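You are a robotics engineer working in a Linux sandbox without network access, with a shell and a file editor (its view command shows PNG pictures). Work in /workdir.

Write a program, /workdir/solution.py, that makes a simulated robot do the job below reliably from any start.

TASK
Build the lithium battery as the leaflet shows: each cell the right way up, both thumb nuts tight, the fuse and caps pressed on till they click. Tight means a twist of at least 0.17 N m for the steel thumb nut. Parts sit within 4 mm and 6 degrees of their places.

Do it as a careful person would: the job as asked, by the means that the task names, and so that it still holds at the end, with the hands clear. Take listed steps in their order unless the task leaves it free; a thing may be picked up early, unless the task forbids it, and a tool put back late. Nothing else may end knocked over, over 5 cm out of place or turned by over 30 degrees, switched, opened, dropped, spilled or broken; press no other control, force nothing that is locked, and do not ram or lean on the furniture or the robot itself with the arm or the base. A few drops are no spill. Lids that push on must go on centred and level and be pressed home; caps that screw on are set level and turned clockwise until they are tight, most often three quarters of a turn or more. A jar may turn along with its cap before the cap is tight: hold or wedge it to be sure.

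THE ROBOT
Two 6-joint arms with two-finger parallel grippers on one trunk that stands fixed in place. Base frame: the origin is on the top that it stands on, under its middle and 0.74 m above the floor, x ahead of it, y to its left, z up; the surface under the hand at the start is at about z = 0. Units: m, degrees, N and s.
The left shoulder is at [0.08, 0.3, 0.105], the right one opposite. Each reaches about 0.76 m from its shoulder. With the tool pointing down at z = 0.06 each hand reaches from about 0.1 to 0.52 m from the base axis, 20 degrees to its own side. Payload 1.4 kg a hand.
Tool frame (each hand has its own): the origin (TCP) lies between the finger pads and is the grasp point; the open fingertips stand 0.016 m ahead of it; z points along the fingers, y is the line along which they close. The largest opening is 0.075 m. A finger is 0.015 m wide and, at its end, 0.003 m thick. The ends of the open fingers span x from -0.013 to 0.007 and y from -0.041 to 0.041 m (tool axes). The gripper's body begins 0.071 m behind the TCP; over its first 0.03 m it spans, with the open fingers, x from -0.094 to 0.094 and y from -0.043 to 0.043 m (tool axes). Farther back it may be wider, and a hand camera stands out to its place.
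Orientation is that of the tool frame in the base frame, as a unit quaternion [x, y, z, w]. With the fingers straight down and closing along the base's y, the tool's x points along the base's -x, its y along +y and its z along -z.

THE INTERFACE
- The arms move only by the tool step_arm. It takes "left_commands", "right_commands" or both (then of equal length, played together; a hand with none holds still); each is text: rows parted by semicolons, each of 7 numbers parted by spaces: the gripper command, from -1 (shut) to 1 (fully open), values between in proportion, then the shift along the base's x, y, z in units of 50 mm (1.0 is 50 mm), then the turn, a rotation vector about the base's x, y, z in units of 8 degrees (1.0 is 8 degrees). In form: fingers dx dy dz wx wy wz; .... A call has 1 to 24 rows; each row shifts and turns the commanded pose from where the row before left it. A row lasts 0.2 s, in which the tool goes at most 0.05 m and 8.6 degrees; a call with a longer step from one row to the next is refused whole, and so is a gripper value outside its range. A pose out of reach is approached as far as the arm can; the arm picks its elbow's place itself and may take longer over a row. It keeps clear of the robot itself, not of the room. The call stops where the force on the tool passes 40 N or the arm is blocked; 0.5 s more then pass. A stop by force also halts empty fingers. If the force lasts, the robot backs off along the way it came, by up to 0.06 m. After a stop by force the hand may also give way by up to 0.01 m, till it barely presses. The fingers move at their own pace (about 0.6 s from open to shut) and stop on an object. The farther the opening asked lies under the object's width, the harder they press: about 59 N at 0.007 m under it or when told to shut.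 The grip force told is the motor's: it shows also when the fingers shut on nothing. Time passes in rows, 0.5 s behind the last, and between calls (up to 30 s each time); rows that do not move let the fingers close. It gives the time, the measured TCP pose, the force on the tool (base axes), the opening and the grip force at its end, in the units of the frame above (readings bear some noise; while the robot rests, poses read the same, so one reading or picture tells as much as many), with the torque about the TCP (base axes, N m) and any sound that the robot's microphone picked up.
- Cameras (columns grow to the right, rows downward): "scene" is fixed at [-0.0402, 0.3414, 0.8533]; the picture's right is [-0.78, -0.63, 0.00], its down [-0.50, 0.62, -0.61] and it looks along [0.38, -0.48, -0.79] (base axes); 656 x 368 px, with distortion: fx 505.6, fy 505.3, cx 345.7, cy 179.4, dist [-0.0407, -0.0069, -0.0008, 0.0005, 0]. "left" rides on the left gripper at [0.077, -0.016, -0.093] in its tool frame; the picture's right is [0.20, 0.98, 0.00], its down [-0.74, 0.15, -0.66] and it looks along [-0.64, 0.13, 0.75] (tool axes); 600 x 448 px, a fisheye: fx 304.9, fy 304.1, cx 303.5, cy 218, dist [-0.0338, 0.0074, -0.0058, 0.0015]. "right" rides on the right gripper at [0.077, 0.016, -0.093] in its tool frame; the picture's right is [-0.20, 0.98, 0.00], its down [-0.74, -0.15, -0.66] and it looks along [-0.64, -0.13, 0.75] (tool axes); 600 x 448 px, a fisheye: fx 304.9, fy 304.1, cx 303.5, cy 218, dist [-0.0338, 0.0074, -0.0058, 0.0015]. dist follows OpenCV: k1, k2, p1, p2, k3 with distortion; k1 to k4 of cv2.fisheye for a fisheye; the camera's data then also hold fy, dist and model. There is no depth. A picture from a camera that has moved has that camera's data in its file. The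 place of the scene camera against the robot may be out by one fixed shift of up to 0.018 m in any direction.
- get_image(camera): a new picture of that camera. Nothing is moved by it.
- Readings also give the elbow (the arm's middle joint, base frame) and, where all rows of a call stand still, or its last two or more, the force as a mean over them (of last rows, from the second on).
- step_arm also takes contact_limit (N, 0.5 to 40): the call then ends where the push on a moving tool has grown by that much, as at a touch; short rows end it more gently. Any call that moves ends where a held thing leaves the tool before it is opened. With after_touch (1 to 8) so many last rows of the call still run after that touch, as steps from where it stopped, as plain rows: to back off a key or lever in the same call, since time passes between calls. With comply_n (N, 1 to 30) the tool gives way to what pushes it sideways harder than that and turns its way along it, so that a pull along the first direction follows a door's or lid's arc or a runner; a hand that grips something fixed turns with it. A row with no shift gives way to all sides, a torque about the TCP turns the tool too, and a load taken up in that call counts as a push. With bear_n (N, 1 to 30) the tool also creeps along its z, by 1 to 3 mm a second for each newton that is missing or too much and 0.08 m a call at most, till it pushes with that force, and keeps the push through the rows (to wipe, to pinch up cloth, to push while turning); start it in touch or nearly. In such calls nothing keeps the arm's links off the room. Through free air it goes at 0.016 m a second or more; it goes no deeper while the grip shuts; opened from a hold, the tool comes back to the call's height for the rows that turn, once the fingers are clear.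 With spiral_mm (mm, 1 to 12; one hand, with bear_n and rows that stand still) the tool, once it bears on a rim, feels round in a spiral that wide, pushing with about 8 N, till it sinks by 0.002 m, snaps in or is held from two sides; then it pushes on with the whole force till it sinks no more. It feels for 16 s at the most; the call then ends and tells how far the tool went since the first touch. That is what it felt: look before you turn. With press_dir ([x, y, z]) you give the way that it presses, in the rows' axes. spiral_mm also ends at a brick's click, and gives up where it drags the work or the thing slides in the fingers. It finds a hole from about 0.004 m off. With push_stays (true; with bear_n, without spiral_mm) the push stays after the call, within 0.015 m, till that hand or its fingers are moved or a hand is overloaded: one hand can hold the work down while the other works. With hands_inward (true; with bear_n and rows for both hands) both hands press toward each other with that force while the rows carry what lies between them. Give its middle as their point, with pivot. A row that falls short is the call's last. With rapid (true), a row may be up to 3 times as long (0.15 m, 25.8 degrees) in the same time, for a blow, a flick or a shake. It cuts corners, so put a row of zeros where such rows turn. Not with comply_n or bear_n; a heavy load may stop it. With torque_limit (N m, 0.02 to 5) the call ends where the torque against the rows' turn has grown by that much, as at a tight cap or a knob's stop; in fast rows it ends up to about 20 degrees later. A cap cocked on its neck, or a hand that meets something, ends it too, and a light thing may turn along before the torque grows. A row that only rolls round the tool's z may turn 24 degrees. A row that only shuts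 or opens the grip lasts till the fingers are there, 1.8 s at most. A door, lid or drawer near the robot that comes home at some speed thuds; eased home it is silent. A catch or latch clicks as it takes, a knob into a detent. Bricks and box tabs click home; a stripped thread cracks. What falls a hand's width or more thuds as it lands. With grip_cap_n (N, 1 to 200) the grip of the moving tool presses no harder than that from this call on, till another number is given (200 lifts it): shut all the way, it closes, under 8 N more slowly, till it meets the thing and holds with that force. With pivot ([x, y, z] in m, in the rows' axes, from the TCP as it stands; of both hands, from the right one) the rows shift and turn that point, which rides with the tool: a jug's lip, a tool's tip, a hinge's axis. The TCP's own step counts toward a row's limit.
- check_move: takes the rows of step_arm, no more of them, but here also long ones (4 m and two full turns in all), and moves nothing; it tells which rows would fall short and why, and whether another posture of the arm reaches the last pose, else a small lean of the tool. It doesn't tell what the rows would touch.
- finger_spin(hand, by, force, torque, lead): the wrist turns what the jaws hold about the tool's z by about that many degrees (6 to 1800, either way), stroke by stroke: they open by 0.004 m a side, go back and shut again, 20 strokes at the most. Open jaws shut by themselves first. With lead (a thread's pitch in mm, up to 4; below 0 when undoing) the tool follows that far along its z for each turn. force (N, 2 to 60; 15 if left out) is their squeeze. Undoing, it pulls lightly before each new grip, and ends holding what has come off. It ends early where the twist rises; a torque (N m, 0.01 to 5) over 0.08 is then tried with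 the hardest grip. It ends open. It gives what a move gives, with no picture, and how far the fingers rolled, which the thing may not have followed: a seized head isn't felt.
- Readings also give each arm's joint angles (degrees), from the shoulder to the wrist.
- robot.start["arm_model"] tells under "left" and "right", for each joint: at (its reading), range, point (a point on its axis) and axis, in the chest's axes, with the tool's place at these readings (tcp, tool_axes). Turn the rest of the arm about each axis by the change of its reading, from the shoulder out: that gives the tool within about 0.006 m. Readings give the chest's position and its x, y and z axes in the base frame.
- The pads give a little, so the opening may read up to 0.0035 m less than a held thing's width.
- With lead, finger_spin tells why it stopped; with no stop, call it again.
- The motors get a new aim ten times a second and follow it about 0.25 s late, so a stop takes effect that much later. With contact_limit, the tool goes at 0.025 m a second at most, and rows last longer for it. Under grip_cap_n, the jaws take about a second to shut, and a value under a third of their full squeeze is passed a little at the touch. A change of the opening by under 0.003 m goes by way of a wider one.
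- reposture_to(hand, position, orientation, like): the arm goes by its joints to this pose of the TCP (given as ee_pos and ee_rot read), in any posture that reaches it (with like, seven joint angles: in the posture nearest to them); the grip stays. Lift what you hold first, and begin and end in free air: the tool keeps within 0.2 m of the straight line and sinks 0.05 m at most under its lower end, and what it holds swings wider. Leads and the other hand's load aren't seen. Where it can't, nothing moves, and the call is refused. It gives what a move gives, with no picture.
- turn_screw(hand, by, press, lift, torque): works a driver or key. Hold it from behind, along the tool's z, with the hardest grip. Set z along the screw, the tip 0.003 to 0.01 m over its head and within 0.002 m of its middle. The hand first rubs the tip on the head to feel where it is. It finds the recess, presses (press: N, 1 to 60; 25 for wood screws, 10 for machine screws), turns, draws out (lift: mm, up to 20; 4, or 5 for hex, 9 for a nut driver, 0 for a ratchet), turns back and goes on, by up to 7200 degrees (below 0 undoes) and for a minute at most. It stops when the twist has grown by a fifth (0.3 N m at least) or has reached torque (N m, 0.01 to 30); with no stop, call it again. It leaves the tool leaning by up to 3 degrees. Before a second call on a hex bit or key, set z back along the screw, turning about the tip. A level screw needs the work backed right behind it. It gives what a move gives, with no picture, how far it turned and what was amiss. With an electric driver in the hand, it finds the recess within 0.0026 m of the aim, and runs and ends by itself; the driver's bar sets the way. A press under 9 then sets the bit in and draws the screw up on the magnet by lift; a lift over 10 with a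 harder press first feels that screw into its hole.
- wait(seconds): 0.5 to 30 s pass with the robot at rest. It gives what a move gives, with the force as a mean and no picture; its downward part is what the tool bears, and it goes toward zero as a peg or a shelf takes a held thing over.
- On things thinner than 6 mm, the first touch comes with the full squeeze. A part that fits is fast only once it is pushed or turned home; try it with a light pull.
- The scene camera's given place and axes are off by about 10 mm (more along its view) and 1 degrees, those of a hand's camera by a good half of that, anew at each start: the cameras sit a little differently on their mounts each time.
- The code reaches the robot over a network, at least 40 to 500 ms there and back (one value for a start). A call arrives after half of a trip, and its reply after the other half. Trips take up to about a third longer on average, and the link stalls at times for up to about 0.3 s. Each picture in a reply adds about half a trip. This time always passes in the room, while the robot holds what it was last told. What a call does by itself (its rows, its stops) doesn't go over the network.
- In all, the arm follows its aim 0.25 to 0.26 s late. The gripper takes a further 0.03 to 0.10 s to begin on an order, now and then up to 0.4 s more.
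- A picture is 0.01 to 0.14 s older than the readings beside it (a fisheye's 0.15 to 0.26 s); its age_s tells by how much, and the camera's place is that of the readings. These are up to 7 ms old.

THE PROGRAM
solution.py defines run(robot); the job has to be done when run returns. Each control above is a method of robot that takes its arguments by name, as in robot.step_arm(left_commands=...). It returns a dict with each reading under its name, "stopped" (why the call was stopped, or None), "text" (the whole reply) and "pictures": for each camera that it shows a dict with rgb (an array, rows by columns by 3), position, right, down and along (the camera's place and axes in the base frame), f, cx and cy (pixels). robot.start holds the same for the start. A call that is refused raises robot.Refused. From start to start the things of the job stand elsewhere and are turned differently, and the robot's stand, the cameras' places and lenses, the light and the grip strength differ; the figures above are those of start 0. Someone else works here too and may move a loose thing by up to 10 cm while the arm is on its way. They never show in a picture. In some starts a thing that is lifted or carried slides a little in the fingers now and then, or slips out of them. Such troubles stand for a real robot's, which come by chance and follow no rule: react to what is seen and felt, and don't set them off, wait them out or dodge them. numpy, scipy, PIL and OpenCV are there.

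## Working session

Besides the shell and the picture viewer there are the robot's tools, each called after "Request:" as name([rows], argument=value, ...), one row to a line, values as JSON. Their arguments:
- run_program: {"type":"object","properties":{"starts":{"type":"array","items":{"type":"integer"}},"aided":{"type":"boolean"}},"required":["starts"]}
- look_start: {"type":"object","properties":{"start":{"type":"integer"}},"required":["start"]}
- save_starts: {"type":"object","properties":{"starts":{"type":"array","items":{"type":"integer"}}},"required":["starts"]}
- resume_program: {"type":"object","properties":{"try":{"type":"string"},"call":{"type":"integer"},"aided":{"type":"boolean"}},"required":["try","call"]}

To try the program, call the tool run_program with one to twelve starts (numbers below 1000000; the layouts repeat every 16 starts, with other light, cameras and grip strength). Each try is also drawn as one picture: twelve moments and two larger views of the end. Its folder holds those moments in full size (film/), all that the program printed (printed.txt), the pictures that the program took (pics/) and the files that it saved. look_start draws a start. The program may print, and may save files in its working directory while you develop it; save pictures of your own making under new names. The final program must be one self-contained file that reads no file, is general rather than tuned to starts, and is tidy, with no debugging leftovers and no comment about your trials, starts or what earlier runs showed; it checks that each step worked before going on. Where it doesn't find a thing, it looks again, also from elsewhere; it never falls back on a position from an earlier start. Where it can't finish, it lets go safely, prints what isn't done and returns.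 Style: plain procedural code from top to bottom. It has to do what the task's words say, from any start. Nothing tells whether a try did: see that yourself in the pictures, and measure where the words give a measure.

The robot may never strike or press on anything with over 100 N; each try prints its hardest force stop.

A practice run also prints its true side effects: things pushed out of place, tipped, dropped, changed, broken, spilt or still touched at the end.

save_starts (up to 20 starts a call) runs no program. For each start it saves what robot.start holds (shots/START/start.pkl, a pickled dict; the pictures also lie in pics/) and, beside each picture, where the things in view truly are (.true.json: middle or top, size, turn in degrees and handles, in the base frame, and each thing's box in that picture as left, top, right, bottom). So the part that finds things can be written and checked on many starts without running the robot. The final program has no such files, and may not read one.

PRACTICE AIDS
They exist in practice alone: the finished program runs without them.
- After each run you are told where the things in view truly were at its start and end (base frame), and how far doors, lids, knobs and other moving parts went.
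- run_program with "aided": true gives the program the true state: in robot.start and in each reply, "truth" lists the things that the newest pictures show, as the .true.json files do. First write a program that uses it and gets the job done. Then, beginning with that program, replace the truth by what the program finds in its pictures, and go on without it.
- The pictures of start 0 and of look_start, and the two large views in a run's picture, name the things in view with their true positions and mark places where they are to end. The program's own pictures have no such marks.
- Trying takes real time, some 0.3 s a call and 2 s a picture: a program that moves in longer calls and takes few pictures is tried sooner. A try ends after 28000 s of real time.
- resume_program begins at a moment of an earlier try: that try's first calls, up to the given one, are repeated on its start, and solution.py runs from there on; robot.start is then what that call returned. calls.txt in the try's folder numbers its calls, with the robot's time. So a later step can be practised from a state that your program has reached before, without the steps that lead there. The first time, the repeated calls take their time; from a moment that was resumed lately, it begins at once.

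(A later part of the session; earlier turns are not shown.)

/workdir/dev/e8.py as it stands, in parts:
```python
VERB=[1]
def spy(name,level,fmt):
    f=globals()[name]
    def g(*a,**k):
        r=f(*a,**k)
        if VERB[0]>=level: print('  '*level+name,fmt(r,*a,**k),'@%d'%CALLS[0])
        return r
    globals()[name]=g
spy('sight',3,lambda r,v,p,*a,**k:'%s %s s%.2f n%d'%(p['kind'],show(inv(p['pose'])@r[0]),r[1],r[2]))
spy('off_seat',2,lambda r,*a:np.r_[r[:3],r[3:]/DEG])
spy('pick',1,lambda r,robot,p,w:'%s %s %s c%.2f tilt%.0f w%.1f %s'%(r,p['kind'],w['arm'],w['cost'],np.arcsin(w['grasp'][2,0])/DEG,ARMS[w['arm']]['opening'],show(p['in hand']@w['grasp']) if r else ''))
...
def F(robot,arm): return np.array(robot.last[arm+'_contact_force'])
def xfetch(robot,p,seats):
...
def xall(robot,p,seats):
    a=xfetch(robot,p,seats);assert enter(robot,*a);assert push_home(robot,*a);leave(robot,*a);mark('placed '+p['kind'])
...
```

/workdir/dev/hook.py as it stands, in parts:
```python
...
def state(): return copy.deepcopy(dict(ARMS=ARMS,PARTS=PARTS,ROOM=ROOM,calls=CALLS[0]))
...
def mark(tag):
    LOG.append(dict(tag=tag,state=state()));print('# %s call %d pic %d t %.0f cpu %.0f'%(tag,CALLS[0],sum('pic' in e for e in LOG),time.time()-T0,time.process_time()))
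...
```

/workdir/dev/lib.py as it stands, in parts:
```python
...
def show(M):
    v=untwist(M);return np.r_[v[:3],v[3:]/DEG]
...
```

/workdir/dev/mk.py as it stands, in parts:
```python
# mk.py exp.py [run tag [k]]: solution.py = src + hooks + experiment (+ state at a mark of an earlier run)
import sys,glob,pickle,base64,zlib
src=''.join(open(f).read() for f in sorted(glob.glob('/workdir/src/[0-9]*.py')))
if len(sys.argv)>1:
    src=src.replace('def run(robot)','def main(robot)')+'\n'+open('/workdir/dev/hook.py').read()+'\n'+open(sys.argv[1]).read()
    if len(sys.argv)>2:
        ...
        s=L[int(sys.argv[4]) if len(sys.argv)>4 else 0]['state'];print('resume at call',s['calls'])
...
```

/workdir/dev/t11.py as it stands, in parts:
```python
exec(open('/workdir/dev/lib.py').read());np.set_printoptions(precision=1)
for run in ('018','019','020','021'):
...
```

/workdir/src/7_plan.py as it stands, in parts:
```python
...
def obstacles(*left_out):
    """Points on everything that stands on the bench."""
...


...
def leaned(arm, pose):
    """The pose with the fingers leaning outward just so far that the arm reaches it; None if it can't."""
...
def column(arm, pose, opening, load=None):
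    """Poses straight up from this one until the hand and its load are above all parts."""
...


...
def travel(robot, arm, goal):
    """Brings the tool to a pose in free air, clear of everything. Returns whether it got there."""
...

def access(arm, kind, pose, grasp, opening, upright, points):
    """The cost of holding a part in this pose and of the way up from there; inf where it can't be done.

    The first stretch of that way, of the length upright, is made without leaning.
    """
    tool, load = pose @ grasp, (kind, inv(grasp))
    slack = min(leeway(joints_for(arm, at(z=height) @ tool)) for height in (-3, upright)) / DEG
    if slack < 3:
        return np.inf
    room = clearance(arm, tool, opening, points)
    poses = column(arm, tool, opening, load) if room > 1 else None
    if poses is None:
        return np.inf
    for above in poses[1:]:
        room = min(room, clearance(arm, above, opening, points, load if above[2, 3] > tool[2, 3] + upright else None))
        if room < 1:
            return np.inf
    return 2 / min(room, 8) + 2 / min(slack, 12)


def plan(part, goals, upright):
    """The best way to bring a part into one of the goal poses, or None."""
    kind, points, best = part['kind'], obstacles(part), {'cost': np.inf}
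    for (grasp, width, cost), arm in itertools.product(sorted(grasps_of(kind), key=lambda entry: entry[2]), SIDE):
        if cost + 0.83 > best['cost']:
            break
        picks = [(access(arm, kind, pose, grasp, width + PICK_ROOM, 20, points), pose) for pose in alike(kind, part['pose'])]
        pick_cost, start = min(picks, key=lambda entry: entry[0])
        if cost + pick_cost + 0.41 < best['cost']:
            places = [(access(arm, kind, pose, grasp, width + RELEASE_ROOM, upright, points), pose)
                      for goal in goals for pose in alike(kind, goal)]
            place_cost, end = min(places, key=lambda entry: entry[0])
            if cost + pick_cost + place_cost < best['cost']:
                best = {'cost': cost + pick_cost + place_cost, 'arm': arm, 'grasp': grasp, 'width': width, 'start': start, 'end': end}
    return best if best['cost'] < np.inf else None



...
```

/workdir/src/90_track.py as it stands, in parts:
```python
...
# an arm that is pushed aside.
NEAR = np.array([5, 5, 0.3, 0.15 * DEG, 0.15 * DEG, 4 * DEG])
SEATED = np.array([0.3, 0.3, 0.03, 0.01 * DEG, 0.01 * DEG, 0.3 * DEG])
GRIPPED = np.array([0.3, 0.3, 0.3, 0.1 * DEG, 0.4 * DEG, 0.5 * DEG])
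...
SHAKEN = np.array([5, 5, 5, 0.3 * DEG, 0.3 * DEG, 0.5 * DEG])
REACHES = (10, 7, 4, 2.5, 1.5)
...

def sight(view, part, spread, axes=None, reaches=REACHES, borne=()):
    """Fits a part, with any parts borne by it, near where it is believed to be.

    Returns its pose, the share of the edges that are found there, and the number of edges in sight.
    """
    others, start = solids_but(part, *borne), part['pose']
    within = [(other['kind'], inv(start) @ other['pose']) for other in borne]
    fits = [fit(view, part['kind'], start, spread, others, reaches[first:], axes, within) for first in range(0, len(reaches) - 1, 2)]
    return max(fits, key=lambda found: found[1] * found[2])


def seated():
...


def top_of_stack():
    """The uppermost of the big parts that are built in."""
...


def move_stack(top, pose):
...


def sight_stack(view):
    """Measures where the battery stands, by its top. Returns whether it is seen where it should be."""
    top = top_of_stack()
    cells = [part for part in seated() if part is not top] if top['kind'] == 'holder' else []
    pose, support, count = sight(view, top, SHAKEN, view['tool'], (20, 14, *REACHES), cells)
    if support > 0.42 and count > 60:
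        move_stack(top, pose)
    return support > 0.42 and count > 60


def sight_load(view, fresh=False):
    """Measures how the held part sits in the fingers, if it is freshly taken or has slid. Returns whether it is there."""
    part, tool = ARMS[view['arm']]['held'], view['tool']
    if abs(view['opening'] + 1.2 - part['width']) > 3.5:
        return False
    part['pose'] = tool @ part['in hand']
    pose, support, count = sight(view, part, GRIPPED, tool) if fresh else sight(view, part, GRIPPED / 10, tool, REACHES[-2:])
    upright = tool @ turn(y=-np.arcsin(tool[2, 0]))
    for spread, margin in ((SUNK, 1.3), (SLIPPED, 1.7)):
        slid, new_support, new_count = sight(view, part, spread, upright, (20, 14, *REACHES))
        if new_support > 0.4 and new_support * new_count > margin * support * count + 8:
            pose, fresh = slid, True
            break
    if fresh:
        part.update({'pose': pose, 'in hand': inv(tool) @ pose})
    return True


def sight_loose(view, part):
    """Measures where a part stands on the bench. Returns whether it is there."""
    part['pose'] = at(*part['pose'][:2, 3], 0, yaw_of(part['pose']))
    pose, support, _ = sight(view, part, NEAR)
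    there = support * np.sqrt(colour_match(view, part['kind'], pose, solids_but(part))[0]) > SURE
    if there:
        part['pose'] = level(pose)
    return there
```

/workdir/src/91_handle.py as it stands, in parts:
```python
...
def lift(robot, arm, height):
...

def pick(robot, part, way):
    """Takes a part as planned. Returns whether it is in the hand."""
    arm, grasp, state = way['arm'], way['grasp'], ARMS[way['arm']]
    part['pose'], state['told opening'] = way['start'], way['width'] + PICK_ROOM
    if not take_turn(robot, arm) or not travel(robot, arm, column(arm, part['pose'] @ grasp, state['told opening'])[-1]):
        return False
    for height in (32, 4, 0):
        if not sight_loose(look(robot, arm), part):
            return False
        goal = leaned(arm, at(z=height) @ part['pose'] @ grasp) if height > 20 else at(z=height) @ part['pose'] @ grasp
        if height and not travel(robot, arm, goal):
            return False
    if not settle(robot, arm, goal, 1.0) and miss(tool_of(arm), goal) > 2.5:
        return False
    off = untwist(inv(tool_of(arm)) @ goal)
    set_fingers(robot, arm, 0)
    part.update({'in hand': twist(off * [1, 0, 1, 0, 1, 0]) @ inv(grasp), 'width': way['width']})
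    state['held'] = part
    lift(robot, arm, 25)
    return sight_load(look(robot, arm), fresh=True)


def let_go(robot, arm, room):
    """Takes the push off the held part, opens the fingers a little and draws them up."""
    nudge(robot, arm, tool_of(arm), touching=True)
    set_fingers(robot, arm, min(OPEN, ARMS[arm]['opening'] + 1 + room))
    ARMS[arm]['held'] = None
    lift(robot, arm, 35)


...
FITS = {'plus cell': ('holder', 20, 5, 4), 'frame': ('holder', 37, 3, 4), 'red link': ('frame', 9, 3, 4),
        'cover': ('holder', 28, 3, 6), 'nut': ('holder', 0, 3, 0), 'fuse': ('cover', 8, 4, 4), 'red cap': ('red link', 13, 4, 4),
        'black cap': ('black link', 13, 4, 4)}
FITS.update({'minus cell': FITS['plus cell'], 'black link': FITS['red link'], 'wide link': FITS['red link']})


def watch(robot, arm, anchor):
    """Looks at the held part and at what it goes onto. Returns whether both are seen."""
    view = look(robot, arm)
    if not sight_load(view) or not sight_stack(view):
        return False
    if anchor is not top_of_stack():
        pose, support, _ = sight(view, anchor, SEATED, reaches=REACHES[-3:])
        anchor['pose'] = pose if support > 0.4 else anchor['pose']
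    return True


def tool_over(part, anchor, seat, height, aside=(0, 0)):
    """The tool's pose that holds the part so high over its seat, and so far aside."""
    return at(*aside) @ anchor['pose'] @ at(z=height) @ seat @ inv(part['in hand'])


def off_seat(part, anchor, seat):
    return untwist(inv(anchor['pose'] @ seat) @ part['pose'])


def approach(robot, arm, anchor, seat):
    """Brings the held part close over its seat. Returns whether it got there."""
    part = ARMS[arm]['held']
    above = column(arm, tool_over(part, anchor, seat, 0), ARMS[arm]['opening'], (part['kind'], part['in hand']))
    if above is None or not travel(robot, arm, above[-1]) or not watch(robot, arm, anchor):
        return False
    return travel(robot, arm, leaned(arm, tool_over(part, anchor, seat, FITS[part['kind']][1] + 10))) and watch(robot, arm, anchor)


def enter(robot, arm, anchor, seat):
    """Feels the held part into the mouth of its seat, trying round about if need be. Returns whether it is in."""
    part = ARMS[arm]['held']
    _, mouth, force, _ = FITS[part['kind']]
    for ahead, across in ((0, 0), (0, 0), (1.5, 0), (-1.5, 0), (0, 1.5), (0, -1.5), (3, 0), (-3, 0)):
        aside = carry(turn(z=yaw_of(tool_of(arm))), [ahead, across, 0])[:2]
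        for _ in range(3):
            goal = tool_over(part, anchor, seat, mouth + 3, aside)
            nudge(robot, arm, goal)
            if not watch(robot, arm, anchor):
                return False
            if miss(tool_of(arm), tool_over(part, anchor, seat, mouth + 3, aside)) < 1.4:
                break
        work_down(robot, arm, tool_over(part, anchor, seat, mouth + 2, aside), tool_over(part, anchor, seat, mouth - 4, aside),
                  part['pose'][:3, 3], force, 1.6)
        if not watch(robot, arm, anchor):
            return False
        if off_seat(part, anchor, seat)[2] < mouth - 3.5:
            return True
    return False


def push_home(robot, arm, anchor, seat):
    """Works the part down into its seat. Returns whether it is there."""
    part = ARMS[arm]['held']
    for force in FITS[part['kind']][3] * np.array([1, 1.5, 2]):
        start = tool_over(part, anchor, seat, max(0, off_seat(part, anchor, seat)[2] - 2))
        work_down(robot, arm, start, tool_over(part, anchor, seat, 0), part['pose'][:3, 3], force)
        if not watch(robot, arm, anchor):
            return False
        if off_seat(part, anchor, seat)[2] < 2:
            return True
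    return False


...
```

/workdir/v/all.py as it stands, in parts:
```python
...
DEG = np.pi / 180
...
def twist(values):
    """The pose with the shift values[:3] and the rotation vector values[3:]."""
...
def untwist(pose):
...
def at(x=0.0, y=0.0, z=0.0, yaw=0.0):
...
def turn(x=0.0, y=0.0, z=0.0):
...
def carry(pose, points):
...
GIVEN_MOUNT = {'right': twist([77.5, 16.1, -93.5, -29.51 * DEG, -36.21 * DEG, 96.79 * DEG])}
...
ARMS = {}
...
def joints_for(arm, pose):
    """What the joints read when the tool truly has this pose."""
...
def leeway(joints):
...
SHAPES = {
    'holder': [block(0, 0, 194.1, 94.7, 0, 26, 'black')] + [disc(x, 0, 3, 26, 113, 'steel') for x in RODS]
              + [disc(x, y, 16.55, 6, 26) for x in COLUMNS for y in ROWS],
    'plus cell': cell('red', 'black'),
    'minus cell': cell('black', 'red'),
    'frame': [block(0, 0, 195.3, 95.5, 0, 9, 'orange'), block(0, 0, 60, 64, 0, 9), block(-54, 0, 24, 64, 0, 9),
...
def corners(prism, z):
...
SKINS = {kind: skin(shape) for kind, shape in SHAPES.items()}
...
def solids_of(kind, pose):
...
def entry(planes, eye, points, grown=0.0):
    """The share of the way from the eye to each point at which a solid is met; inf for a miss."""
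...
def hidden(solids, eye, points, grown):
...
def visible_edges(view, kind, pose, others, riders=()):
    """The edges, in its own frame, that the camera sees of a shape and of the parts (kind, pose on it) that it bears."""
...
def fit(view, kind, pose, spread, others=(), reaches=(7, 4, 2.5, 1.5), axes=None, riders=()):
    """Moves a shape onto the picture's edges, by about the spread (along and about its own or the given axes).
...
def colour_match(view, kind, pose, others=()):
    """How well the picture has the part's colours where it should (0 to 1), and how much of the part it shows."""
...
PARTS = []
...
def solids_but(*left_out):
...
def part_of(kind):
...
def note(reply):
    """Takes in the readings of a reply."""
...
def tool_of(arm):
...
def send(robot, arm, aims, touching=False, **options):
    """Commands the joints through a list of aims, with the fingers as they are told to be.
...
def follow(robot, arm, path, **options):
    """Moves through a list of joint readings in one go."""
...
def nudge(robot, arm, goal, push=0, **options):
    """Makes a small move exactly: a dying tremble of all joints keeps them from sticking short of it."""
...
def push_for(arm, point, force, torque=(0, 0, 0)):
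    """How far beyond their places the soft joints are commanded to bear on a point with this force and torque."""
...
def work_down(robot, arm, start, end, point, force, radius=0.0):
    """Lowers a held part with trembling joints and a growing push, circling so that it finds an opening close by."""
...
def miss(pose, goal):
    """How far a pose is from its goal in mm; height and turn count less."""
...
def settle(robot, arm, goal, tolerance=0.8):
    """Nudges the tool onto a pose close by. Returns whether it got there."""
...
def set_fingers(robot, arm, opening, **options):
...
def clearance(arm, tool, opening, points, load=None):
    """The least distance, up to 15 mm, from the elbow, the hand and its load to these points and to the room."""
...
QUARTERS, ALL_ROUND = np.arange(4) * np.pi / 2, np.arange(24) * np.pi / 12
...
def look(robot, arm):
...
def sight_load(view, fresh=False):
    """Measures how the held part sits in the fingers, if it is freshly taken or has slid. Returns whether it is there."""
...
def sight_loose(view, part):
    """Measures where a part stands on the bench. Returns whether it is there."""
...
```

```bash
cd /workdir; python3 - <<'E'
p='src/90_track.py';s=open(p).read()
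s=s.replace("""NEAR = np.array([5, 5, 0.3, 0.15 * DEG, 0.15 * DEG, 4 * DEG])
""","""NEAR = np.array([5, 5, 2, 0.15 * DEG, 0.15 * DEG, 4 * DEG])
""")
s=s.replace("""    pose, support, _ = sight(view, part, NEAR)
""","""    shows_distance = len(SKINS[part['kind']][0]) > 500
    pose, support, _ = sight(view, part, NEAR * [1, 1, 1 if shows_distance else 0.15, 1, 1, 1])
""")
open(p,'w').write(s)
p='src/91_handle.py';s=open(p).read()
s=s.replace("[2] < 2:","[2] < 3.5:")
open(p,'w').write(s)
exec(open('/workdir/dev/lib.py').read())
print({k:len(v[0]) for k,v in SKINS.items()})
E
python3 dev/mk.py dev/e8.py 019 "placed frame"
```

```text
{'holder': 2547, 'plus cell': 756, 'minus cell': 756, 'frame': 1114, 'red link': 453, 'black link': 453, 'wide link': 715, 'cover': 2295, 'nut': 160, 'fuse': 350, 'red cap': 166, 'black cap': 166}
resume at call 344
```

```bash
cd /workdir; sed -i "s/\[0\]) > 500/[0]) > 400/" src/90_track.py; python3 dev/mk.py dev/e8.py 019 "placed frame"
```

```text
resume at call 344
```

Request:
resume_program(try="019_start0", call=344)

```text
start 0: the program ran to its end; ended at 787 s after 34 calls; force stops 0; side effects: none; picture: runs/024_start0/film.png
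truly, at the start (base frame, m): 
truly, at the end (base frame, m): black cell holder middle [0.358, -0.092, 0.057], turned -89.0 degrees; lithium cell middle [0.337, -0.11, 0.041], turned -134.0 degrees; lithium cell middle [0.382, -0.146, 0.041], turned -152.0 degrees; lithium cell middle [0.338, -0.147, 0.041], turned -167.0 degrees; lithium cell middle [0.335, -0.038, 0.041], turned 61.0 degrees; lithium cell middle [0.381, -0.109, 0.041], turned -11.0 degrees; lithium cell middle [0.335, -0.074, 0.041], turned -145.0 degrees; lithium cell middle [0.38, -0.073, 0.041], turned 32.0 degrees; orange cell frame middle [0.357, -0.091, 0.081], turned -89.0 degrees; wide copper link middle [0.467, -0.133, 0.009], turned -99.0 degrees; red terminal link middle [0.355, -0.037, 0.095], turned -89.0 degrees; black terminal link middle [0.502, 0.006, 0.019], turned -4.0 degrees; grey battery cover middle [0.439, -0.329, 0.016], turned -85.0 degrees; steel thumb nut middle [0.167, -0.096, 0.009], turned -101.0 degrees; steel thumb nut middle [0.22, -0.17, 0.009], turned 108.0 degrees; yellow block fuse middle [0.256, -0.128, 0.013], turned -96.0 degrees
  pick True red link left c1.09 tilt-16 w12.5 [-0.7  0.3  0.1 -0.  -0.3  0.6] @355
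  approach True @359
# hover red link call 359 pic 6 t 22 cpu 2
    off_seat [ 0.8  0.2 -0.8 -0.2  0.7  0.4] @365
  enter True @365
    off_seat [ 0.8  0.2 -0.8 -0.2  0.7  0.4] @365
    off_seat [ 1.   0.5 -0.9  0.2  0.1  0.2] @367
  push_home True @367
  leave True @371
# placed red link call 371 pic 11 t 56 cpu 3
  pick False wide link right c1.05 tilt-8 w41.5  @378
Traceback (most recent call last):
  File "solution.py", line 1374, in run
    dev(w)
    ~~~^^^
  File "solution.py", line 1405, in dev
    for k,x in(('red link',-54),('wide link',0),('black link',54)): xall(robot,part_of(k),[at(x)])
                                                                    ~~~~^^^^^^^^^^^^^^^^^^^^^^^^^^
  File "solution.py", line 1401, in xall
    a=xfetch(robot,p,seats);assert enter(robot,*a);assert push_home(robot,*a);leave(robot,*a);mark('placed '+p['kind'])
  File "solution.py", line 1398, in xfetch
    assert pick(robot,p,w);assert approach(robot,w['arm'],A,seat);p['to']=seat;p['arm']=w['arm'];mark('hover '+p['kind'])
           ~~~~^^^^^^^^^^^
AssertionError
```

```bash
cd /workdir; export OMP_NUM_THREADS=1; tail -8 runs/024_start0/calls.txt | cut -c1-200; python3 dev/vw.py 024 "[9,10,11,12,13]" 3 0.55
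```

```text
371 770.6 s get_image
372 776.3 s step_arm
373 781.0 s step_arm
374 781.3 s get_image
375 784.0 s step_arm
376 784.3 s get_image
377 786.2 s step_arm
378 786.5 s get_image
```

View /workdir/v/a.png

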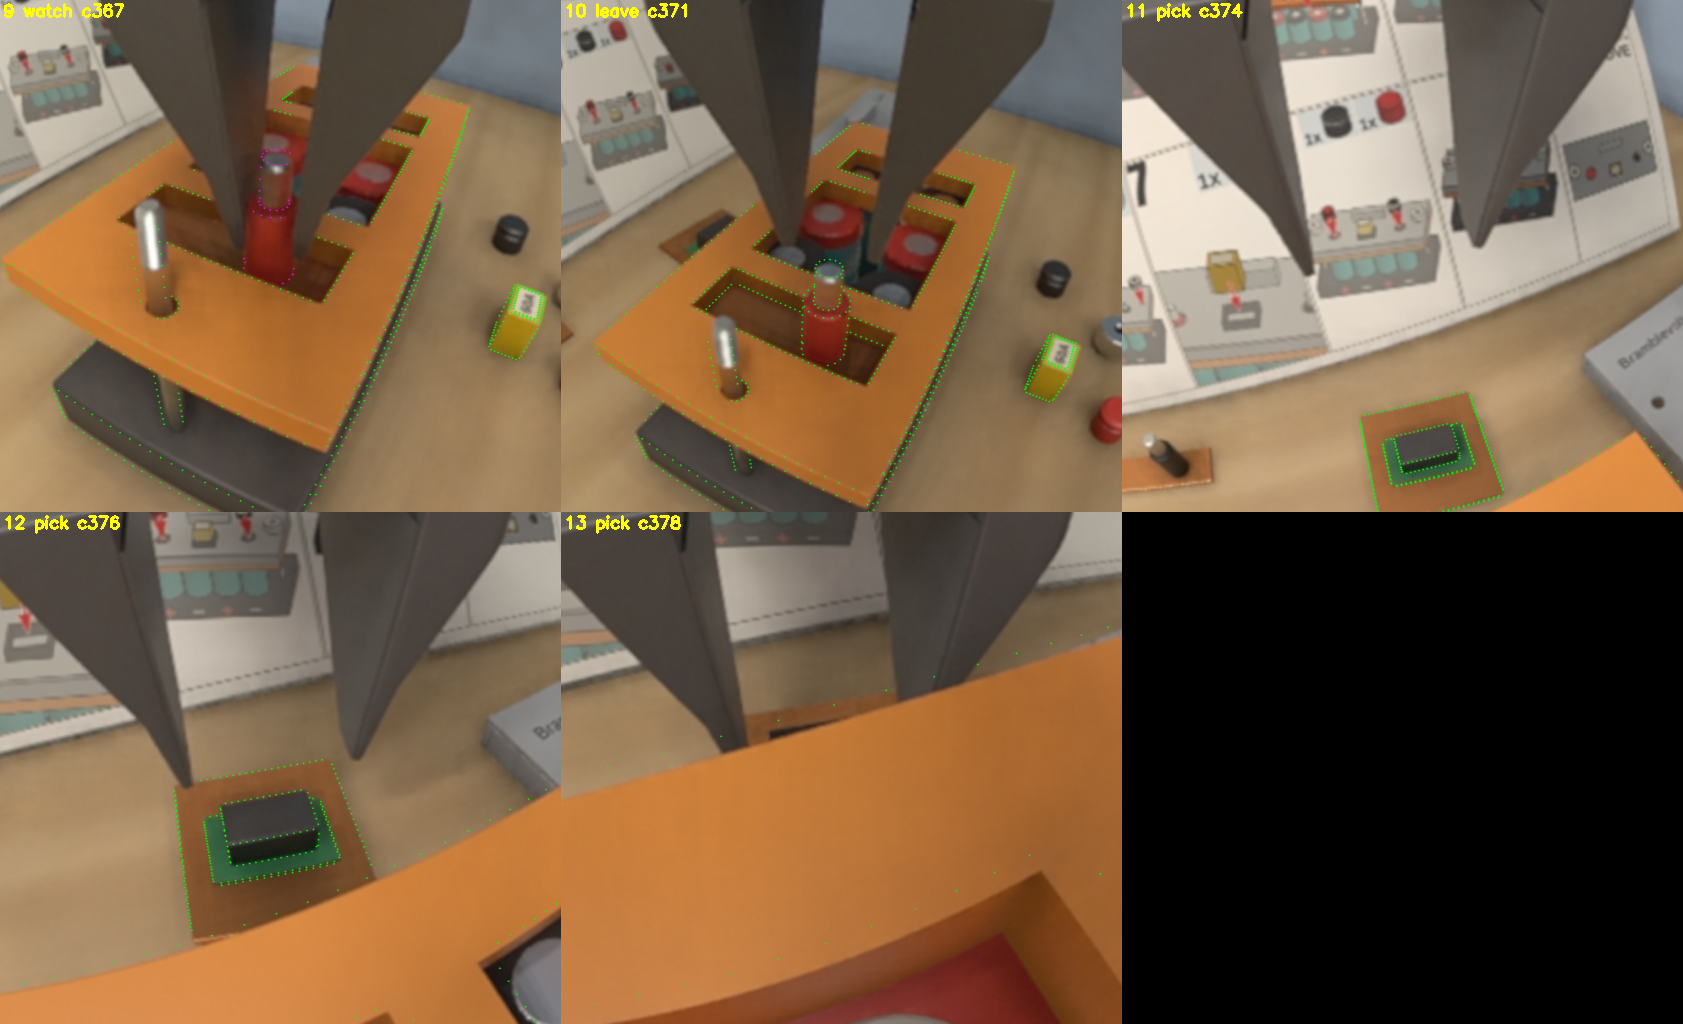

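```bash
cd /workdir; python3 - <<'E'
p='src/91_handle.py';s=open(p).read()
a=s.index("    for height in (32, 4, 0):");b=s.index("def let_go")
s=s[:a]+"""    seen = False
    for height in (32, 4, 0):
        view = look(robot, arm)
        if colour_match(view, part['kind'], part['pose'], solids_but(part))[1] > 0.5:
            seen = sight_loose(view, part)
            if not seen:
                return False
        goal = leaned(arm, at(z=height) @ part['pose'] @ grasp) if height > 20 else at(z=height) @ part['pose'] @ grasp
        if height and not travel(robot, arm, goal):
            return False
    if not seen or not settle(robot, arm, goal, 1.0) and miss(tool_of(arm), goal) > 2.5:
        return False
    off = untwist(inv(tool_of(arm)) @ goal)
    set_fingers(robot, arm, 0)
    part.update({'in hand': twist(off * [1, 0, 1, 0, 1, 0]) @ inv(grasp), 'width': way['width']})
    state['held'] = part
    rise(robot, arm)
    return sight_load(look(robot, arm), fresh=True)


"""+s[b:]
s=s.replace("def pick(",'''def rise(robot, arm):
    """Draws the hand and its load straight up until they are above all parts."""
    held = ARMS[arm]['held']
    poses = column(arm, tool_of(arm), ARMS[arm]['opening'], held and (held['kind'], held['in hand']))
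    if poses is None:
        lift(robot, arm, 40)
    else:
        follow(robot, arm, [joints_for(arm, pose) for pose in poses + poses[-1:]])


def pick(''')
open(p,'w').write(s)
p='src/7_plan.py';s=open(p).read()
s=s.replace("""def access(arm, kind, pose, grasp, opening, upright, points):""","""def access(arm, kind, pose, grasp, opening, upright, points, solids):""")
s=s.replace("""    return 2 / min(room, 8) + 2 / min(slack, 12)
""","""    unseen = hidden(solids, (tool @ GIVEN_MOUNT[arm])[:3, 3], carry(tool, [[0, 0, 8]]), 0)[0]
    return 2 / min(room, 8) + 2 / min(slack, 12) + 0.3 * unseen
""")
s=s.replace("kind, points, best = part['kind'], obstacles(part), {'cost': np.inf}","kind, others, best = part['kind'], (obstacles(part), solids_but(part)), {'cost': np.inf}")
s=s.replace("20, points), pose)","20, *others), pose)").replace("upright, points), pose)","upright, *others), pose)")
open(p,'w').write(s)
E
cat dev/x0.py > dev/e8.py; cat >> dev/e8.py <<'E'
def dev(robot):
    note(robot.start);VERB[0]=2
    for k,x in(('wide link',0),('black link',54)): xall(robot,part_of(k),[at(x)])
    xall(robot,part_of('cover'),[at(z=85)])
E
python3 dev/mk.py dev/e8.py 024 "placed red link"
```

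```text
resume at call 371
```

Request:
resume_program(try="024_start0", call=371)

```text
start 0: the program ran to its end; ended at 906 s after 66 calls; force stops 0; side effects: bat cover is still touched; picture: runs/025_start0/film.png
truly, at the start (base frame, m): 
truly, at the end (base frame, m): black cell holder middle [0.358, -0.092, 0.057], turned -89.0 degrees; lithium cell middle [0.337, -0.11, 0.041], turned -134.0 degrees; lithium cell middle [0.382, -0.146, 0.041], turned -152.0 degrees; lithium cell middle [0.338, -0.147, 0.041], turned -167.0 degrees; lithium cell middle [0.335, -0.038, 0.041], turned 61.0 degrees; lithium cell middle [0.381, -0.109, 0.041], turned -11.0 degrees; lithium cell middle [0.335, -0.074, 0.041], turned -145.0 degrees; lithium cell middle [0.38, -0.073, 0.041], turned 32.0 degrees; orange cell frame middle [0.357, -0.091, 0.081], turned -89.0 degrees; wide copper link middle [0.358, -0.091, 0.085], turned -89.0 degrees; red terminal link middle [0.355, -0.037, 0.095], turned -89.0 degrees; black terminal link middle [0.358, -0.146, 0.095], turned -88.0 degrees; grey battery cover middle [0.36, -0.09, 0.16], turned -89.0 degrees; steel thumb nut middle [0.167, -0.096, 0.009], turned -101.0 degrees; steel thumb nut middle [0.22, -0.17, 0.009], turned 108.0 degrees; yellow block fuse middle [0.256, -0.128, 0.013], turned -96.0 degrees
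  pick True wide link right c1.35 tilt-8 w27.3 [-0.3 -0.1  0.9  0.  -0.3 -0.4] @381
  approach True @385
# hover wide link call 385 pic 6 t 84 cpu 2
    off_seat [-0.1  1.1 -0.1 -0.1 -0.2  0.5] @389
  enter True @389
    off_seat [-0.1  1.1 -0.1 -0.1 -0.2  0.5] @389
    off_seat [-0.3  1.1 -0.4  0.3  0.1  0.3] @391
  push_home True @391
  leave True @395
# placed wide link call 395 pic 10 t 121 cpu 3
  pick True black link right c1.48 tilt-24 w12.7 [-1.1  0.2 -0.7 -0.   0.  -1.3] @407
  approach True @411
# hover black link call 411 pic 16 t 154 cpu 5
    off_seat [ 0.6 -1.5  1.1 -0.8 -0.1 -0. ] @415
  enter True @415
    off_seat [ 0.6 -1.5  1.1 -0.8 -0.1 -0. ] @415
    off_seat [ 0.1 -0.1  1.  -0.1  0.   0.1] @417
  push_home True @417
  leave True @421
# placed black link call 421 pic 20 t 187 cpu 6
  pick True cover right c1.07 tilt10 w12.4 [-0.4  0.3 -1.6  0.1 -0.5  0.3] @435
  approach False @437
Traceback (most recent call last):
  File "solution.py", line 1389, in run
    dev(w)
    ~~~^^^
  File "solution.py", line 1420, in dev
    xall(robot,part_of('cover'),[at(z=85)])
    ~~~~^^^^^^^^^^^^^^^^^^^^^^^^^^^^^^^^^^^
  File "solution.py", line 1416, in xall
    a=xfetch(robot,p,seats);assert enter(robot,*a);assert push_home(robot,*a);leave(robot,*a);mark('placed '+p['kind'])
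  File "solution.py", line 1413, in xfetch
    assert pick(robot,p,w);assert approach(robot,w['arm'],A,seat);p['to']=seat;p['arm']=w['arm'];mark('hover '+p['kind'])
                                  ~~~~~~~~^^^^^^^^^^^^^^^^^^^^^^^
AssertionError
```

```bash
cd /workdir; export OMP_NUM_THREADS=1; CROP=0,600,0,448 python3 dev/vw.py 025 "[19,23,24]" 3 0.33
```

```text
(no output)
```

View /workdir/v/a.png

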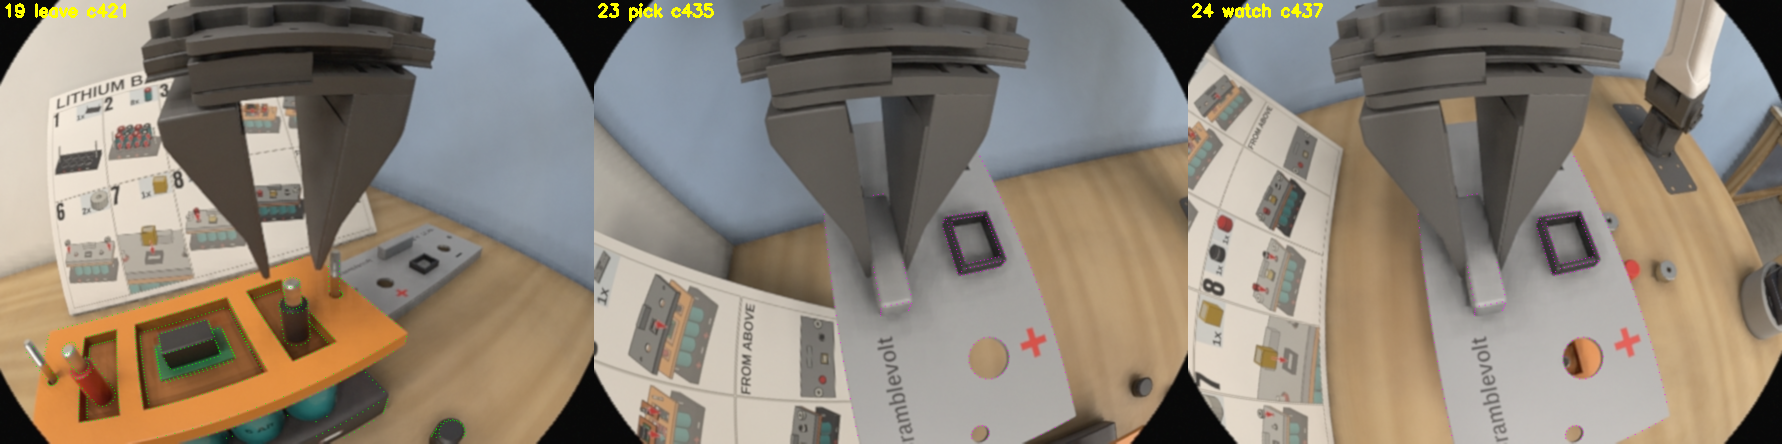

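```bash
cd /workdir; python3 - <<'E'
p='src/90_track.py';s=open(p).read()
a=s.index("def sight_stack");b=s.index("def sight_load")
s=s[:a]+'''def stack_parts():
    """The top of the battery and, while that is the holder, the cells in it."""
    top = top_of_stack()
    return [top] + [part for part in seated() if part is not top and top['kind'] == 'holder']


def stack_in_sight(view, tool):
    """How many of the battery's edges the camera would see past its load with the tool in this pose."""
    top, *cells = stack_parts()
    held = ARMS[view['arm']]['held']
    others = solids_but(top, held, *cells) + (solids_of(held['kind'], tool @ held['in hand']) if held else [])
    return len(visible_edges({**view, 'tool': tool}, top['kind'], top['pose'], others, riding(top, cells)))


def sight_stack(view):
    """Measures where the battery stands, by its top. Returns whether it is seen where it should be."""
    top, *cells = stack_parts()
    pose, support, count = sight(view, top, SHAKEN, view['tool'], (20, 14, *REACHES), cells)
    if support > 0.42 and count > 60:
        move_stack(top, pose)
    return support > 0.42 and count > 60


'''+s[b:]
s=s.replace('''def sight(view''','''def riding(part, borne):
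    return [(other['kind'], inv(part['pose']) @ other['pose']) for other in borne]


def sight(view''')
s=s.replace("""    others, start = solids_but(part, *borne), part['pose']
    within = [(other['kind'], inv(start) @ other['pose']) for other in borne]
    fits = [fit(view, part['kind'], start, spread, others, reaches[first:], axes, within) for first in range(0, len(reaches) - 1, 2)]
""","""    others = solids_but(part, *borne)
    fits = [fit(view, part['kind'], part['pose'], spread, others, reaches[first:], axes, riding(part, borne))
            for first in range(0, len(reaches) - 1, 2)]
""")
open(p,'w').write(s)
p='src/91_handle.py';s=open(p).read()
a=s.index("def watch");b=s.index("def tool_over")
s=s[:a]+'''def glance(robot, arm, view):
    """Moves the load aside to see the battery that it hides. Returns whether the battery is seen."""
    held, points = ARMS[arm]['held'], obstacles(ARMS[arm]['held'])
    for radius in (50, 75, 110):
        poses = [leaned(arm, at(*carry(turn(z=yaw), [radius, 0, 3])) @ view['tool']) for yaw in ALL_ROUND[::2]]
        poses = [pose for pose in poses if pose is not None
                 and clearance(arm, pose, view['opening'], points, (held['kind'], held['in hand'])) > 6]
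        count, pose = max(((stack_in_sight(view, pose), pose) for pose in poses), key=lambda entry: entry[0], default=(0, None))
        if count > IN_SIGHT and travel(robot, arm, pose):
            view = look(robot, arm)
            return sight_load(view) and sight_stack(view)
    return False


def watch(robot, arm, anchor, insist=False):
    """Looks at the held part and, unless it hides that, at what it goes onto. Returns whether all is as it should be."""
    view = look(robot, arm)
    if not sight_load(view):
        return False
    if stack_in_sight(view, view['tool']) < IN_SIGHT:
        return not insist or glance(robot, arm, view)
    if not sight_stack(view):
        return False
    if anchor is not top_of_stack():
        pose, support, _ = sight(view, anchor, SEATED, reaches=REACHES[-3:])
        anchor['pose'] = pose if support > 0.4 else anchor['pose']
    return True


'''+s[b:]
s=s.replace("""def off_seat(part, anchor, seat):
    return untwist(inv(anchor['pose'] @ seat) @ part['pose'])
""",'''def off_seat(part, anchor, seat):
    return untwist(inv(anchor['pose'] @ seat) @ part['pose'])


def height_over(part, anchor, seat):
    """How high the part's highest corner stands over its place in the seat."""
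    return carry(inv(anchor['pose'] @ seat) @ part['pose'], 0.9 * corners(SHAPES[part['kind']][0], 0))[:, 2].max()
''')
s=s.replace("off_seat(part, anchor, seat)[2] < mouth - 3.5","height_over(part, anchor, seat) < mouth - 4.5")
s=s.replace("off_seat(part, anchor, seat)[2] < 3.5","height_over(part, anchor, seat) < 3.5")
s=s.replace("""    return travel(robot, arm, leaned(arm, tool_over(part, anchor, seat, FITS[part['kind']][1] + 10))) and watch(robot, arm, anchor)
""","""    hover = FITS[part['kind']][1] + 10
    if not travel(robot, arm, leaned(arm, tool_over(part, anchor, seat, hover))) or not watch(robot, arm, anchor, insist=True):
        return False
    return miss(tool_of(arm), tool_over(part, anchor, seat, hover)) < 15 or travel(robot, arm, leaned(arm, tool_over(part, anchor, seat, hover)))
""")
s=s.replace("FITS.update({","IN_SIGHT = 110\nFITS.update({")
open(p,'w').write(s)
p='dev/x0.py';s=open(p).read()
s=s.replace("spy('off_seat',2,lambda r,*a:np.r_[r[:3],r[3:]/DEG])","spy('height_over',2,lambda r,p,A,s:'%.1f %s'%(r,show(inv(A['pose']@s)@p['pose'])));spy('sight_stack',3,lambda r,*a:'%s %s'%(r,show(part_of('holder')['pose'])));spy('glance',1,lambda r,*a:r)")
open(p,'w').write(s)
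E
cat dev/x0.py > dev/e8.py; cat >> dev/e8.py <<'E'
def dev(robot):
    note(robot.start);VERB[0]=2
    xall(robot,part_of('cover'),[at(z=85)])
E
python3 dev/mk.py dev/e8.py 025 "placed black link"
```

```text
resume at call 421
```

Request:
resume_program(try="025_start0", call=421)

```text
start 0: the program ran to its end; ended at 936 s after 32 calls; force stops 0; side effects: none; picture: runs/026_start0/film.png
truly, at the start (base frame, m): 
truly, at the end (base frame, m): black cell holder middle [0.358, -0.092, 0.057], turned -89.0 degrees; lithium cell middle [0.337, -0.11, 0.041], turned -134.0 degrees; lithium cell middle [0.382, -0.146, 0.041], turned -152.0 degrees; lithium cell middle [0.338, -0.147, 0.041], turned -167.0 degrees; lithium cell middle [0.335, -0.038, 0.041], turned 61.0 degrees; lithium cell middle [0.381, -0.109, 0.041], turned -11.0 degrees; lithium cell middle [0.335, -0.074, 0.041], turned -145.0 degrees; lithium cell middle [0.38, -0.073, 0.041], turned 32.0 degrees; orange cell frame middle [0.357, -0.091, 0.081], turned -89.0 degrees; wide copper link middle [0.358, -0.091, 0.085], turned -89.0 degrees; red terminal link middle [0.355, -0.037, 0.095], turned -89.0 degrees; black terminal link middle [0.358, -0.146, 0.095], turned -88.0 degrees; grey battery cover middle [0.358, -0.091, 0.101], turned -89.0 degrees; steel thumb nut middle [0.167, -0.096, 0.009], turned -101.0 degrees; steel thumb nut middle [0.22, -0.17, 0.009], turned 108.0 degrees; yellow block fuse middle [0.256, -0.128, 0.013], turned -96.0 degrees
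  pick True cover right c1.07 tilt10 w12.4 [ 0.2  0.2 -1.4  0.1 -0.2  0.3] @436
  glance True @442
  approach True @443
# hover cover call 443 pic 7 t 144 cpu 2
    height_over 18.8 [ 2.5 -2.  16.9 -0.6 -0.9  0.2] @447
  enter True @447
    height_over -0.0 [-0.1  0.5 -0.4  0.2  0.1  0.4] @449
  push_home True @449
  leave True @453
# placed cover call 453 pic 11 t 176 cpu 3
```

```bash
cd /workdir; sed -i "s/'nut': ('holder', 0, 3, 0)/'nut': ('holder', 13.3, 3, 0)/" src/91_handle.py
cat dev/x0.py > dev/e8.py; cat >> dev/e8.py <<'E'
def dev(robot):
    note(robot.start);VERB[0]=2
    p=[q for q in PARTS if q['kind']=='nut'][0]
    arm,A,seat=xfetch(robot,p,[at(86,0,99.7)]);mouth=13.3
    for _ in range(3):
        nudge(robot,arm,tool_over(p,A,seat,mouth+3));watch(robot,arm,A);height_over(p,A,seat)
        if miss(tool_of(arm),tool_over(p,A,seat,mouth+3))<1.2: break
    mark('over')
    for f in (2,4):
        work_down(robot,arm,tool_over(p,A,seat,mouth+(2 if f==2 else -2)),tool_over(p,A,seat,mouth-4),p['pose'][:3,3],f,1.2)
        print(F(robot,arm),watch(robot,arm,A));height_over(p,A,seat)
    mark('on')
E
python3 dev/mk.py dev/e8.py 026 "placed cover"
```

```text
resume at call 453
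```

Request:
resume_program(try="026_start0", call=453)

```text
start 0: the program ran to its end; ended at 989 s after 23 calls; force stops 0; side effects: bat nut0 is still touched; picture: runs/027_start0/film.png
truly, at the start (base frame, m): 
truly, at the end (base frame, m): black cell holder middle [0.358, -0.092, 0.057], turned -89.0 degrees; lithium cell middle [0.337, -0.11, 0.041], turned -134.0 degrees; lithium cell middle [0.38, -0.037, 0.041], turned -175.0 degrees; lithium cell middle [0.338, -0.147, 0.041], turned -167.0 degrees; lithium cell middle [0.335, -0.038, 0.041], turned 61.0 degrees; lithium cell middle [0.335, -0.074, 0.041], turned -145.0 degrees; lithium cell middle [0.38, -0.073, 0.041], turned 32.0 degrees; orange cell frame middle [0.357, -0.091, 0.081], turned -89.0 degrees; wide copper link middle [0.358, -0.091, 0.085], turned -89.0 degrees; red terminal link middle [0.355, -0.037, 0.095], turned -89.0 degrees; black terminal link middle [0.358, -0.146, 0.095], turned -88.0 degrees; grey battery cover middle [0.358, -0.091, 0.101], turned -89.0 degrees; steel thumb nut middle [0.358, -0.174, 0.121], turned 96.0 degrees; steel thumb nut middle [0.22, -0.17, 0.009], turned 108.0 degrees; yellow block fuse middle [0.256, -0.128, 0.013], turned -96.0 degrees; red terminal cap middle [0.215, -0.11, 0.009], turned -108.0 degrees
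  pick True nut right c1.26 tilt20 w22.6 [ 0.2 -0.3 -0.5  0.   0.1 -0. ] @465
  approach True @470
# hover nut call 470 pic 6 t 109 cpu 5
    height_over 16.7 [-1.1  0.5 16.6  0.3  0.4 -0.2] @472
# over call 472 pic 7 t 112 cpu 5
[0.  0.  0.7] True
    height_over 9.9 [-0.4  0.2  9.9  0.1 -0.  -0.1] @474
[ 0.3 -0.5  3.6] True
    height_over 10.0 [-0.9 -1.2 10.   0.  -0.2  0.2] @476
# on call 476 pic 9 t 132 cpu 5
```

```bash
cd /workdir; export OMP_NUM_THREADS=1; CROP=190,420,100,300 python3 dev/vw.py 027 "[1,2,3,5,6,8]" 3 0.8
```

```text
(no output)
```

View /workdir/v/a.png

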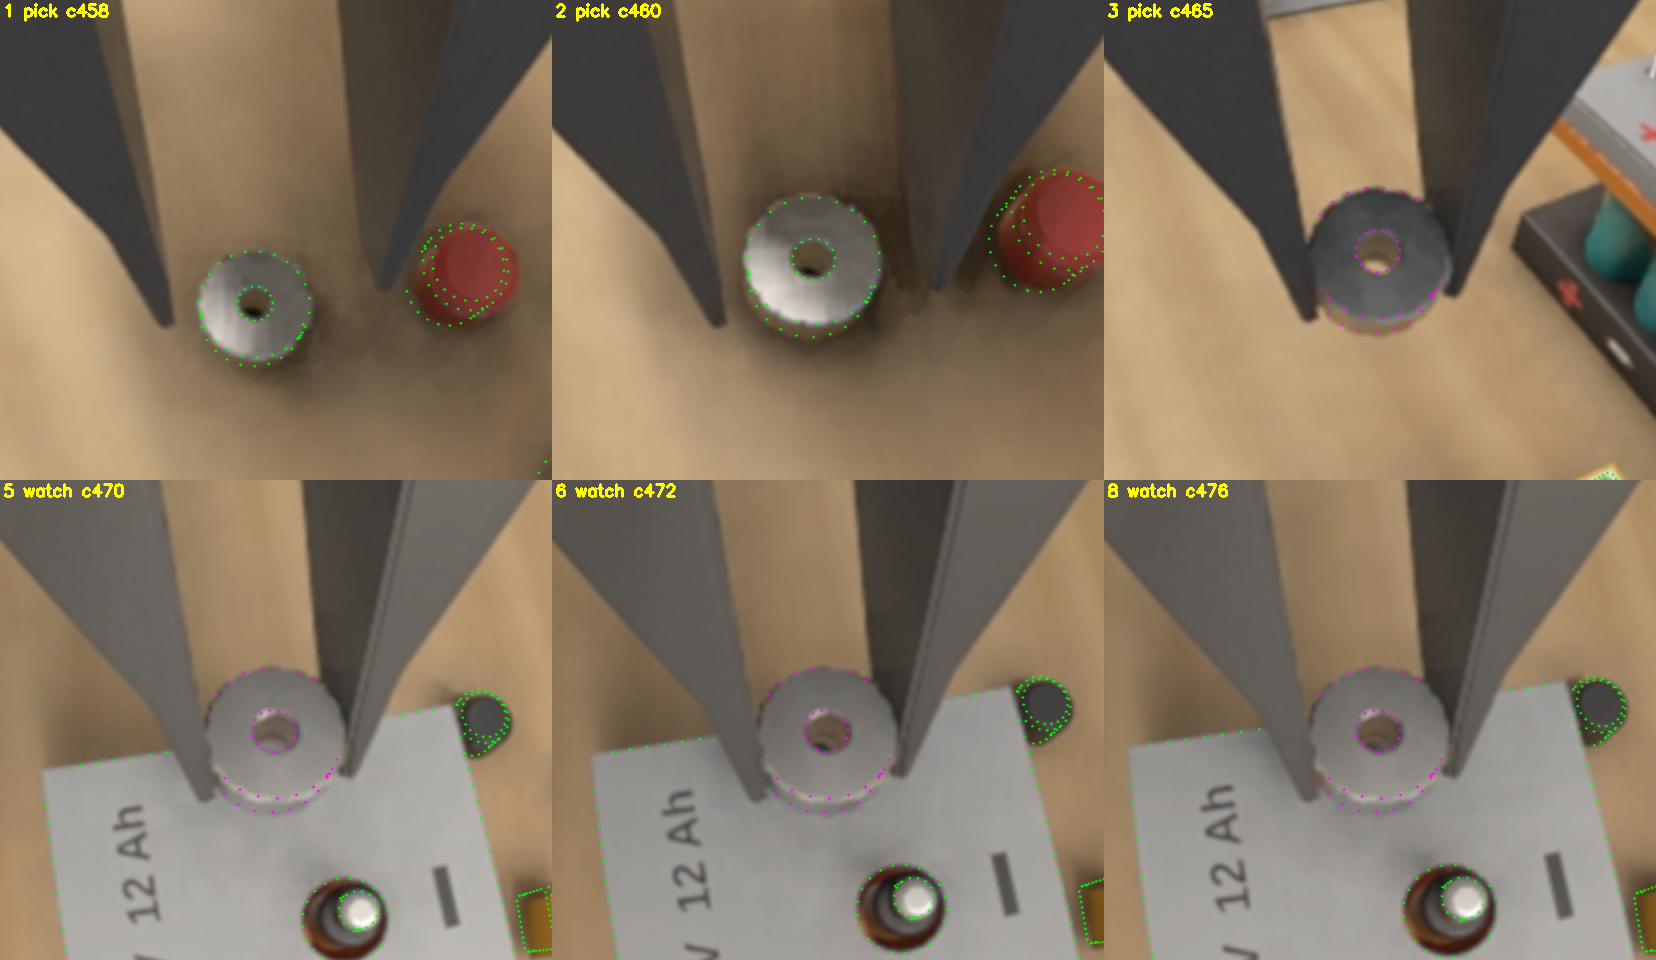

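```bash
cd /workdir; cat dev/x0.py > dev/e8.py; cat >> dev/e8.py <<'E'
def dev(robot):
    note(robot.start);VERB[0]=2
    arm='right';p=ARMS[arm]['held'];A=part_of('holder');seat=p['to']
    base=tool_of(arm);pt=p['pose'][:3,3].copy();down=push_for(arm,pt,[0,0,-3])
    for f in ((2,0),(-2,0),(0,2),(0,-2),(0,0)):
        nudge(robot,arm,base,push_for(arm,pt,[*f,-3]),touching=True);watch(robot,arm,A);print(f,(tool_of(arm)-base)[:3,3],F(robot,arm));height_over(p,A,seat)
    rng=[a for a in range(-300,300,10) if leeway(joints_for(arm,at(*pt)@turn(z=a*DEG)@at(*-pt)@base))>3*DEG];print(rng)
    for a0,a1 in ((0,-40),(-40,-80)):
        path=[at(*pt)@turn(z=a*DEG)@at(*-pt)@base for a in np.linspace(a0,a1,8)[1:]]
        if leeway(joints_for(arm,path[-1]))<0: break
        send(robot,arm,[joints_for(arm,q)+down for q in path],touching=True);watch(robot,arm,A);print(F(robot,arm),robot.last[arm+'_wrist_torque']);height_over(p,A,seat)
    mark('turned')
E
python3 dev/mk.py dev/e8.py 027 "on"
```

```text
resume at call 476
```

Request:
resume_program(try="027_start0", call=476)

```text
start 0: the program ran to its end; ended at 1003 s after 10 calls; force stops 0; side effects: bat nut0 is still touched; picture: runs/028_start0/film.png
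truly, at the start (base frame, m): 
truly, at the end (base frame, m): black cell holder middle [0.358, -0.092, 0.057], turned -89.0 degrees; lithium cell middle [0.337, -0.11, 0.041], turned -134.0 degrees; lithium cell middle [0.38, -0.037, 0.041], turned -175.0 degrees; lithium cell middle [0.338, -0.147, 0.041], turned -167.0 degrees; lithium cell middle [0.335, -0.038, 0.041], turned 61.0 degrees; lithium cell middle [0.335, -0.074, 0.041], turned -145.0 degrees; lithium cell middle [0.38, -0.073, 0.041], turned 32.0 degrees; orange cell frame middle [0.357, -0.091, 0.081], turned -89.0 degrees; red terminal link middle [0.355, -0.037, 0.095], turned -89.0 degrees; black terminal link middle [0.358, -0.146, 0.095], turned -88.0 degrees; grey battery cover middle [0.358, -0.091, 0.101], turned -89.0 degrees; steel thumb nut middle [0.356, -0.174, 0.121], turned 96.0 degrees; steel thumb nut middle [0.22, -0.17, 0.009], turned 108.0 degrees; yellow block fuse middle [0.256, -0.128, 0.013], turned -96.0 degrees; red terminal cap middle [0.215, -0.11, 0.009], turned -108.0 degrees; black terminal cap middle [0.267, -0.207, 0.009], turned -101.0 degrees
(2, 0) [4.  0.2 0.3] [-0.7 -0.2  2.6]
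    height_over 10.3 [-1.   2.7 10.1  0.9 -0.4 -0.2] @478
(-2, 0) [-6.6  0.8  0.3] [ 0.2 -0.3  2.7]
    height_over 10.3 [-0.8 -6.2 10.1 -1.3 -0.4  0.3] @480
(0, 2) [-2.5  3.1  0.6] [-0.2 -0.2  1.3]
    height_over 10.0 [-3.8 -3.6  9.9 -0.4  0.1  0.3] @482
(0, -2) [-2.3 -1.  -0.3] [0.3 0.8 2.1]
    height_over 10.2 [-1.2 -3.9 10.  -0.5 -0.4  0.3] @484
(0, 0) [-2.4  0.1  0.3] [0.7 0.7 2.9]
    height_over 10.0 [-1.1 -3.8  9.9 -0.6 -0.3  0.2] @486
[-160, -150, -140, -130, -120, -10, 0, 10, 20, 200, 210, 220, 230, 240]
# turned call 486 pic 5 t 75 cpu 2
```

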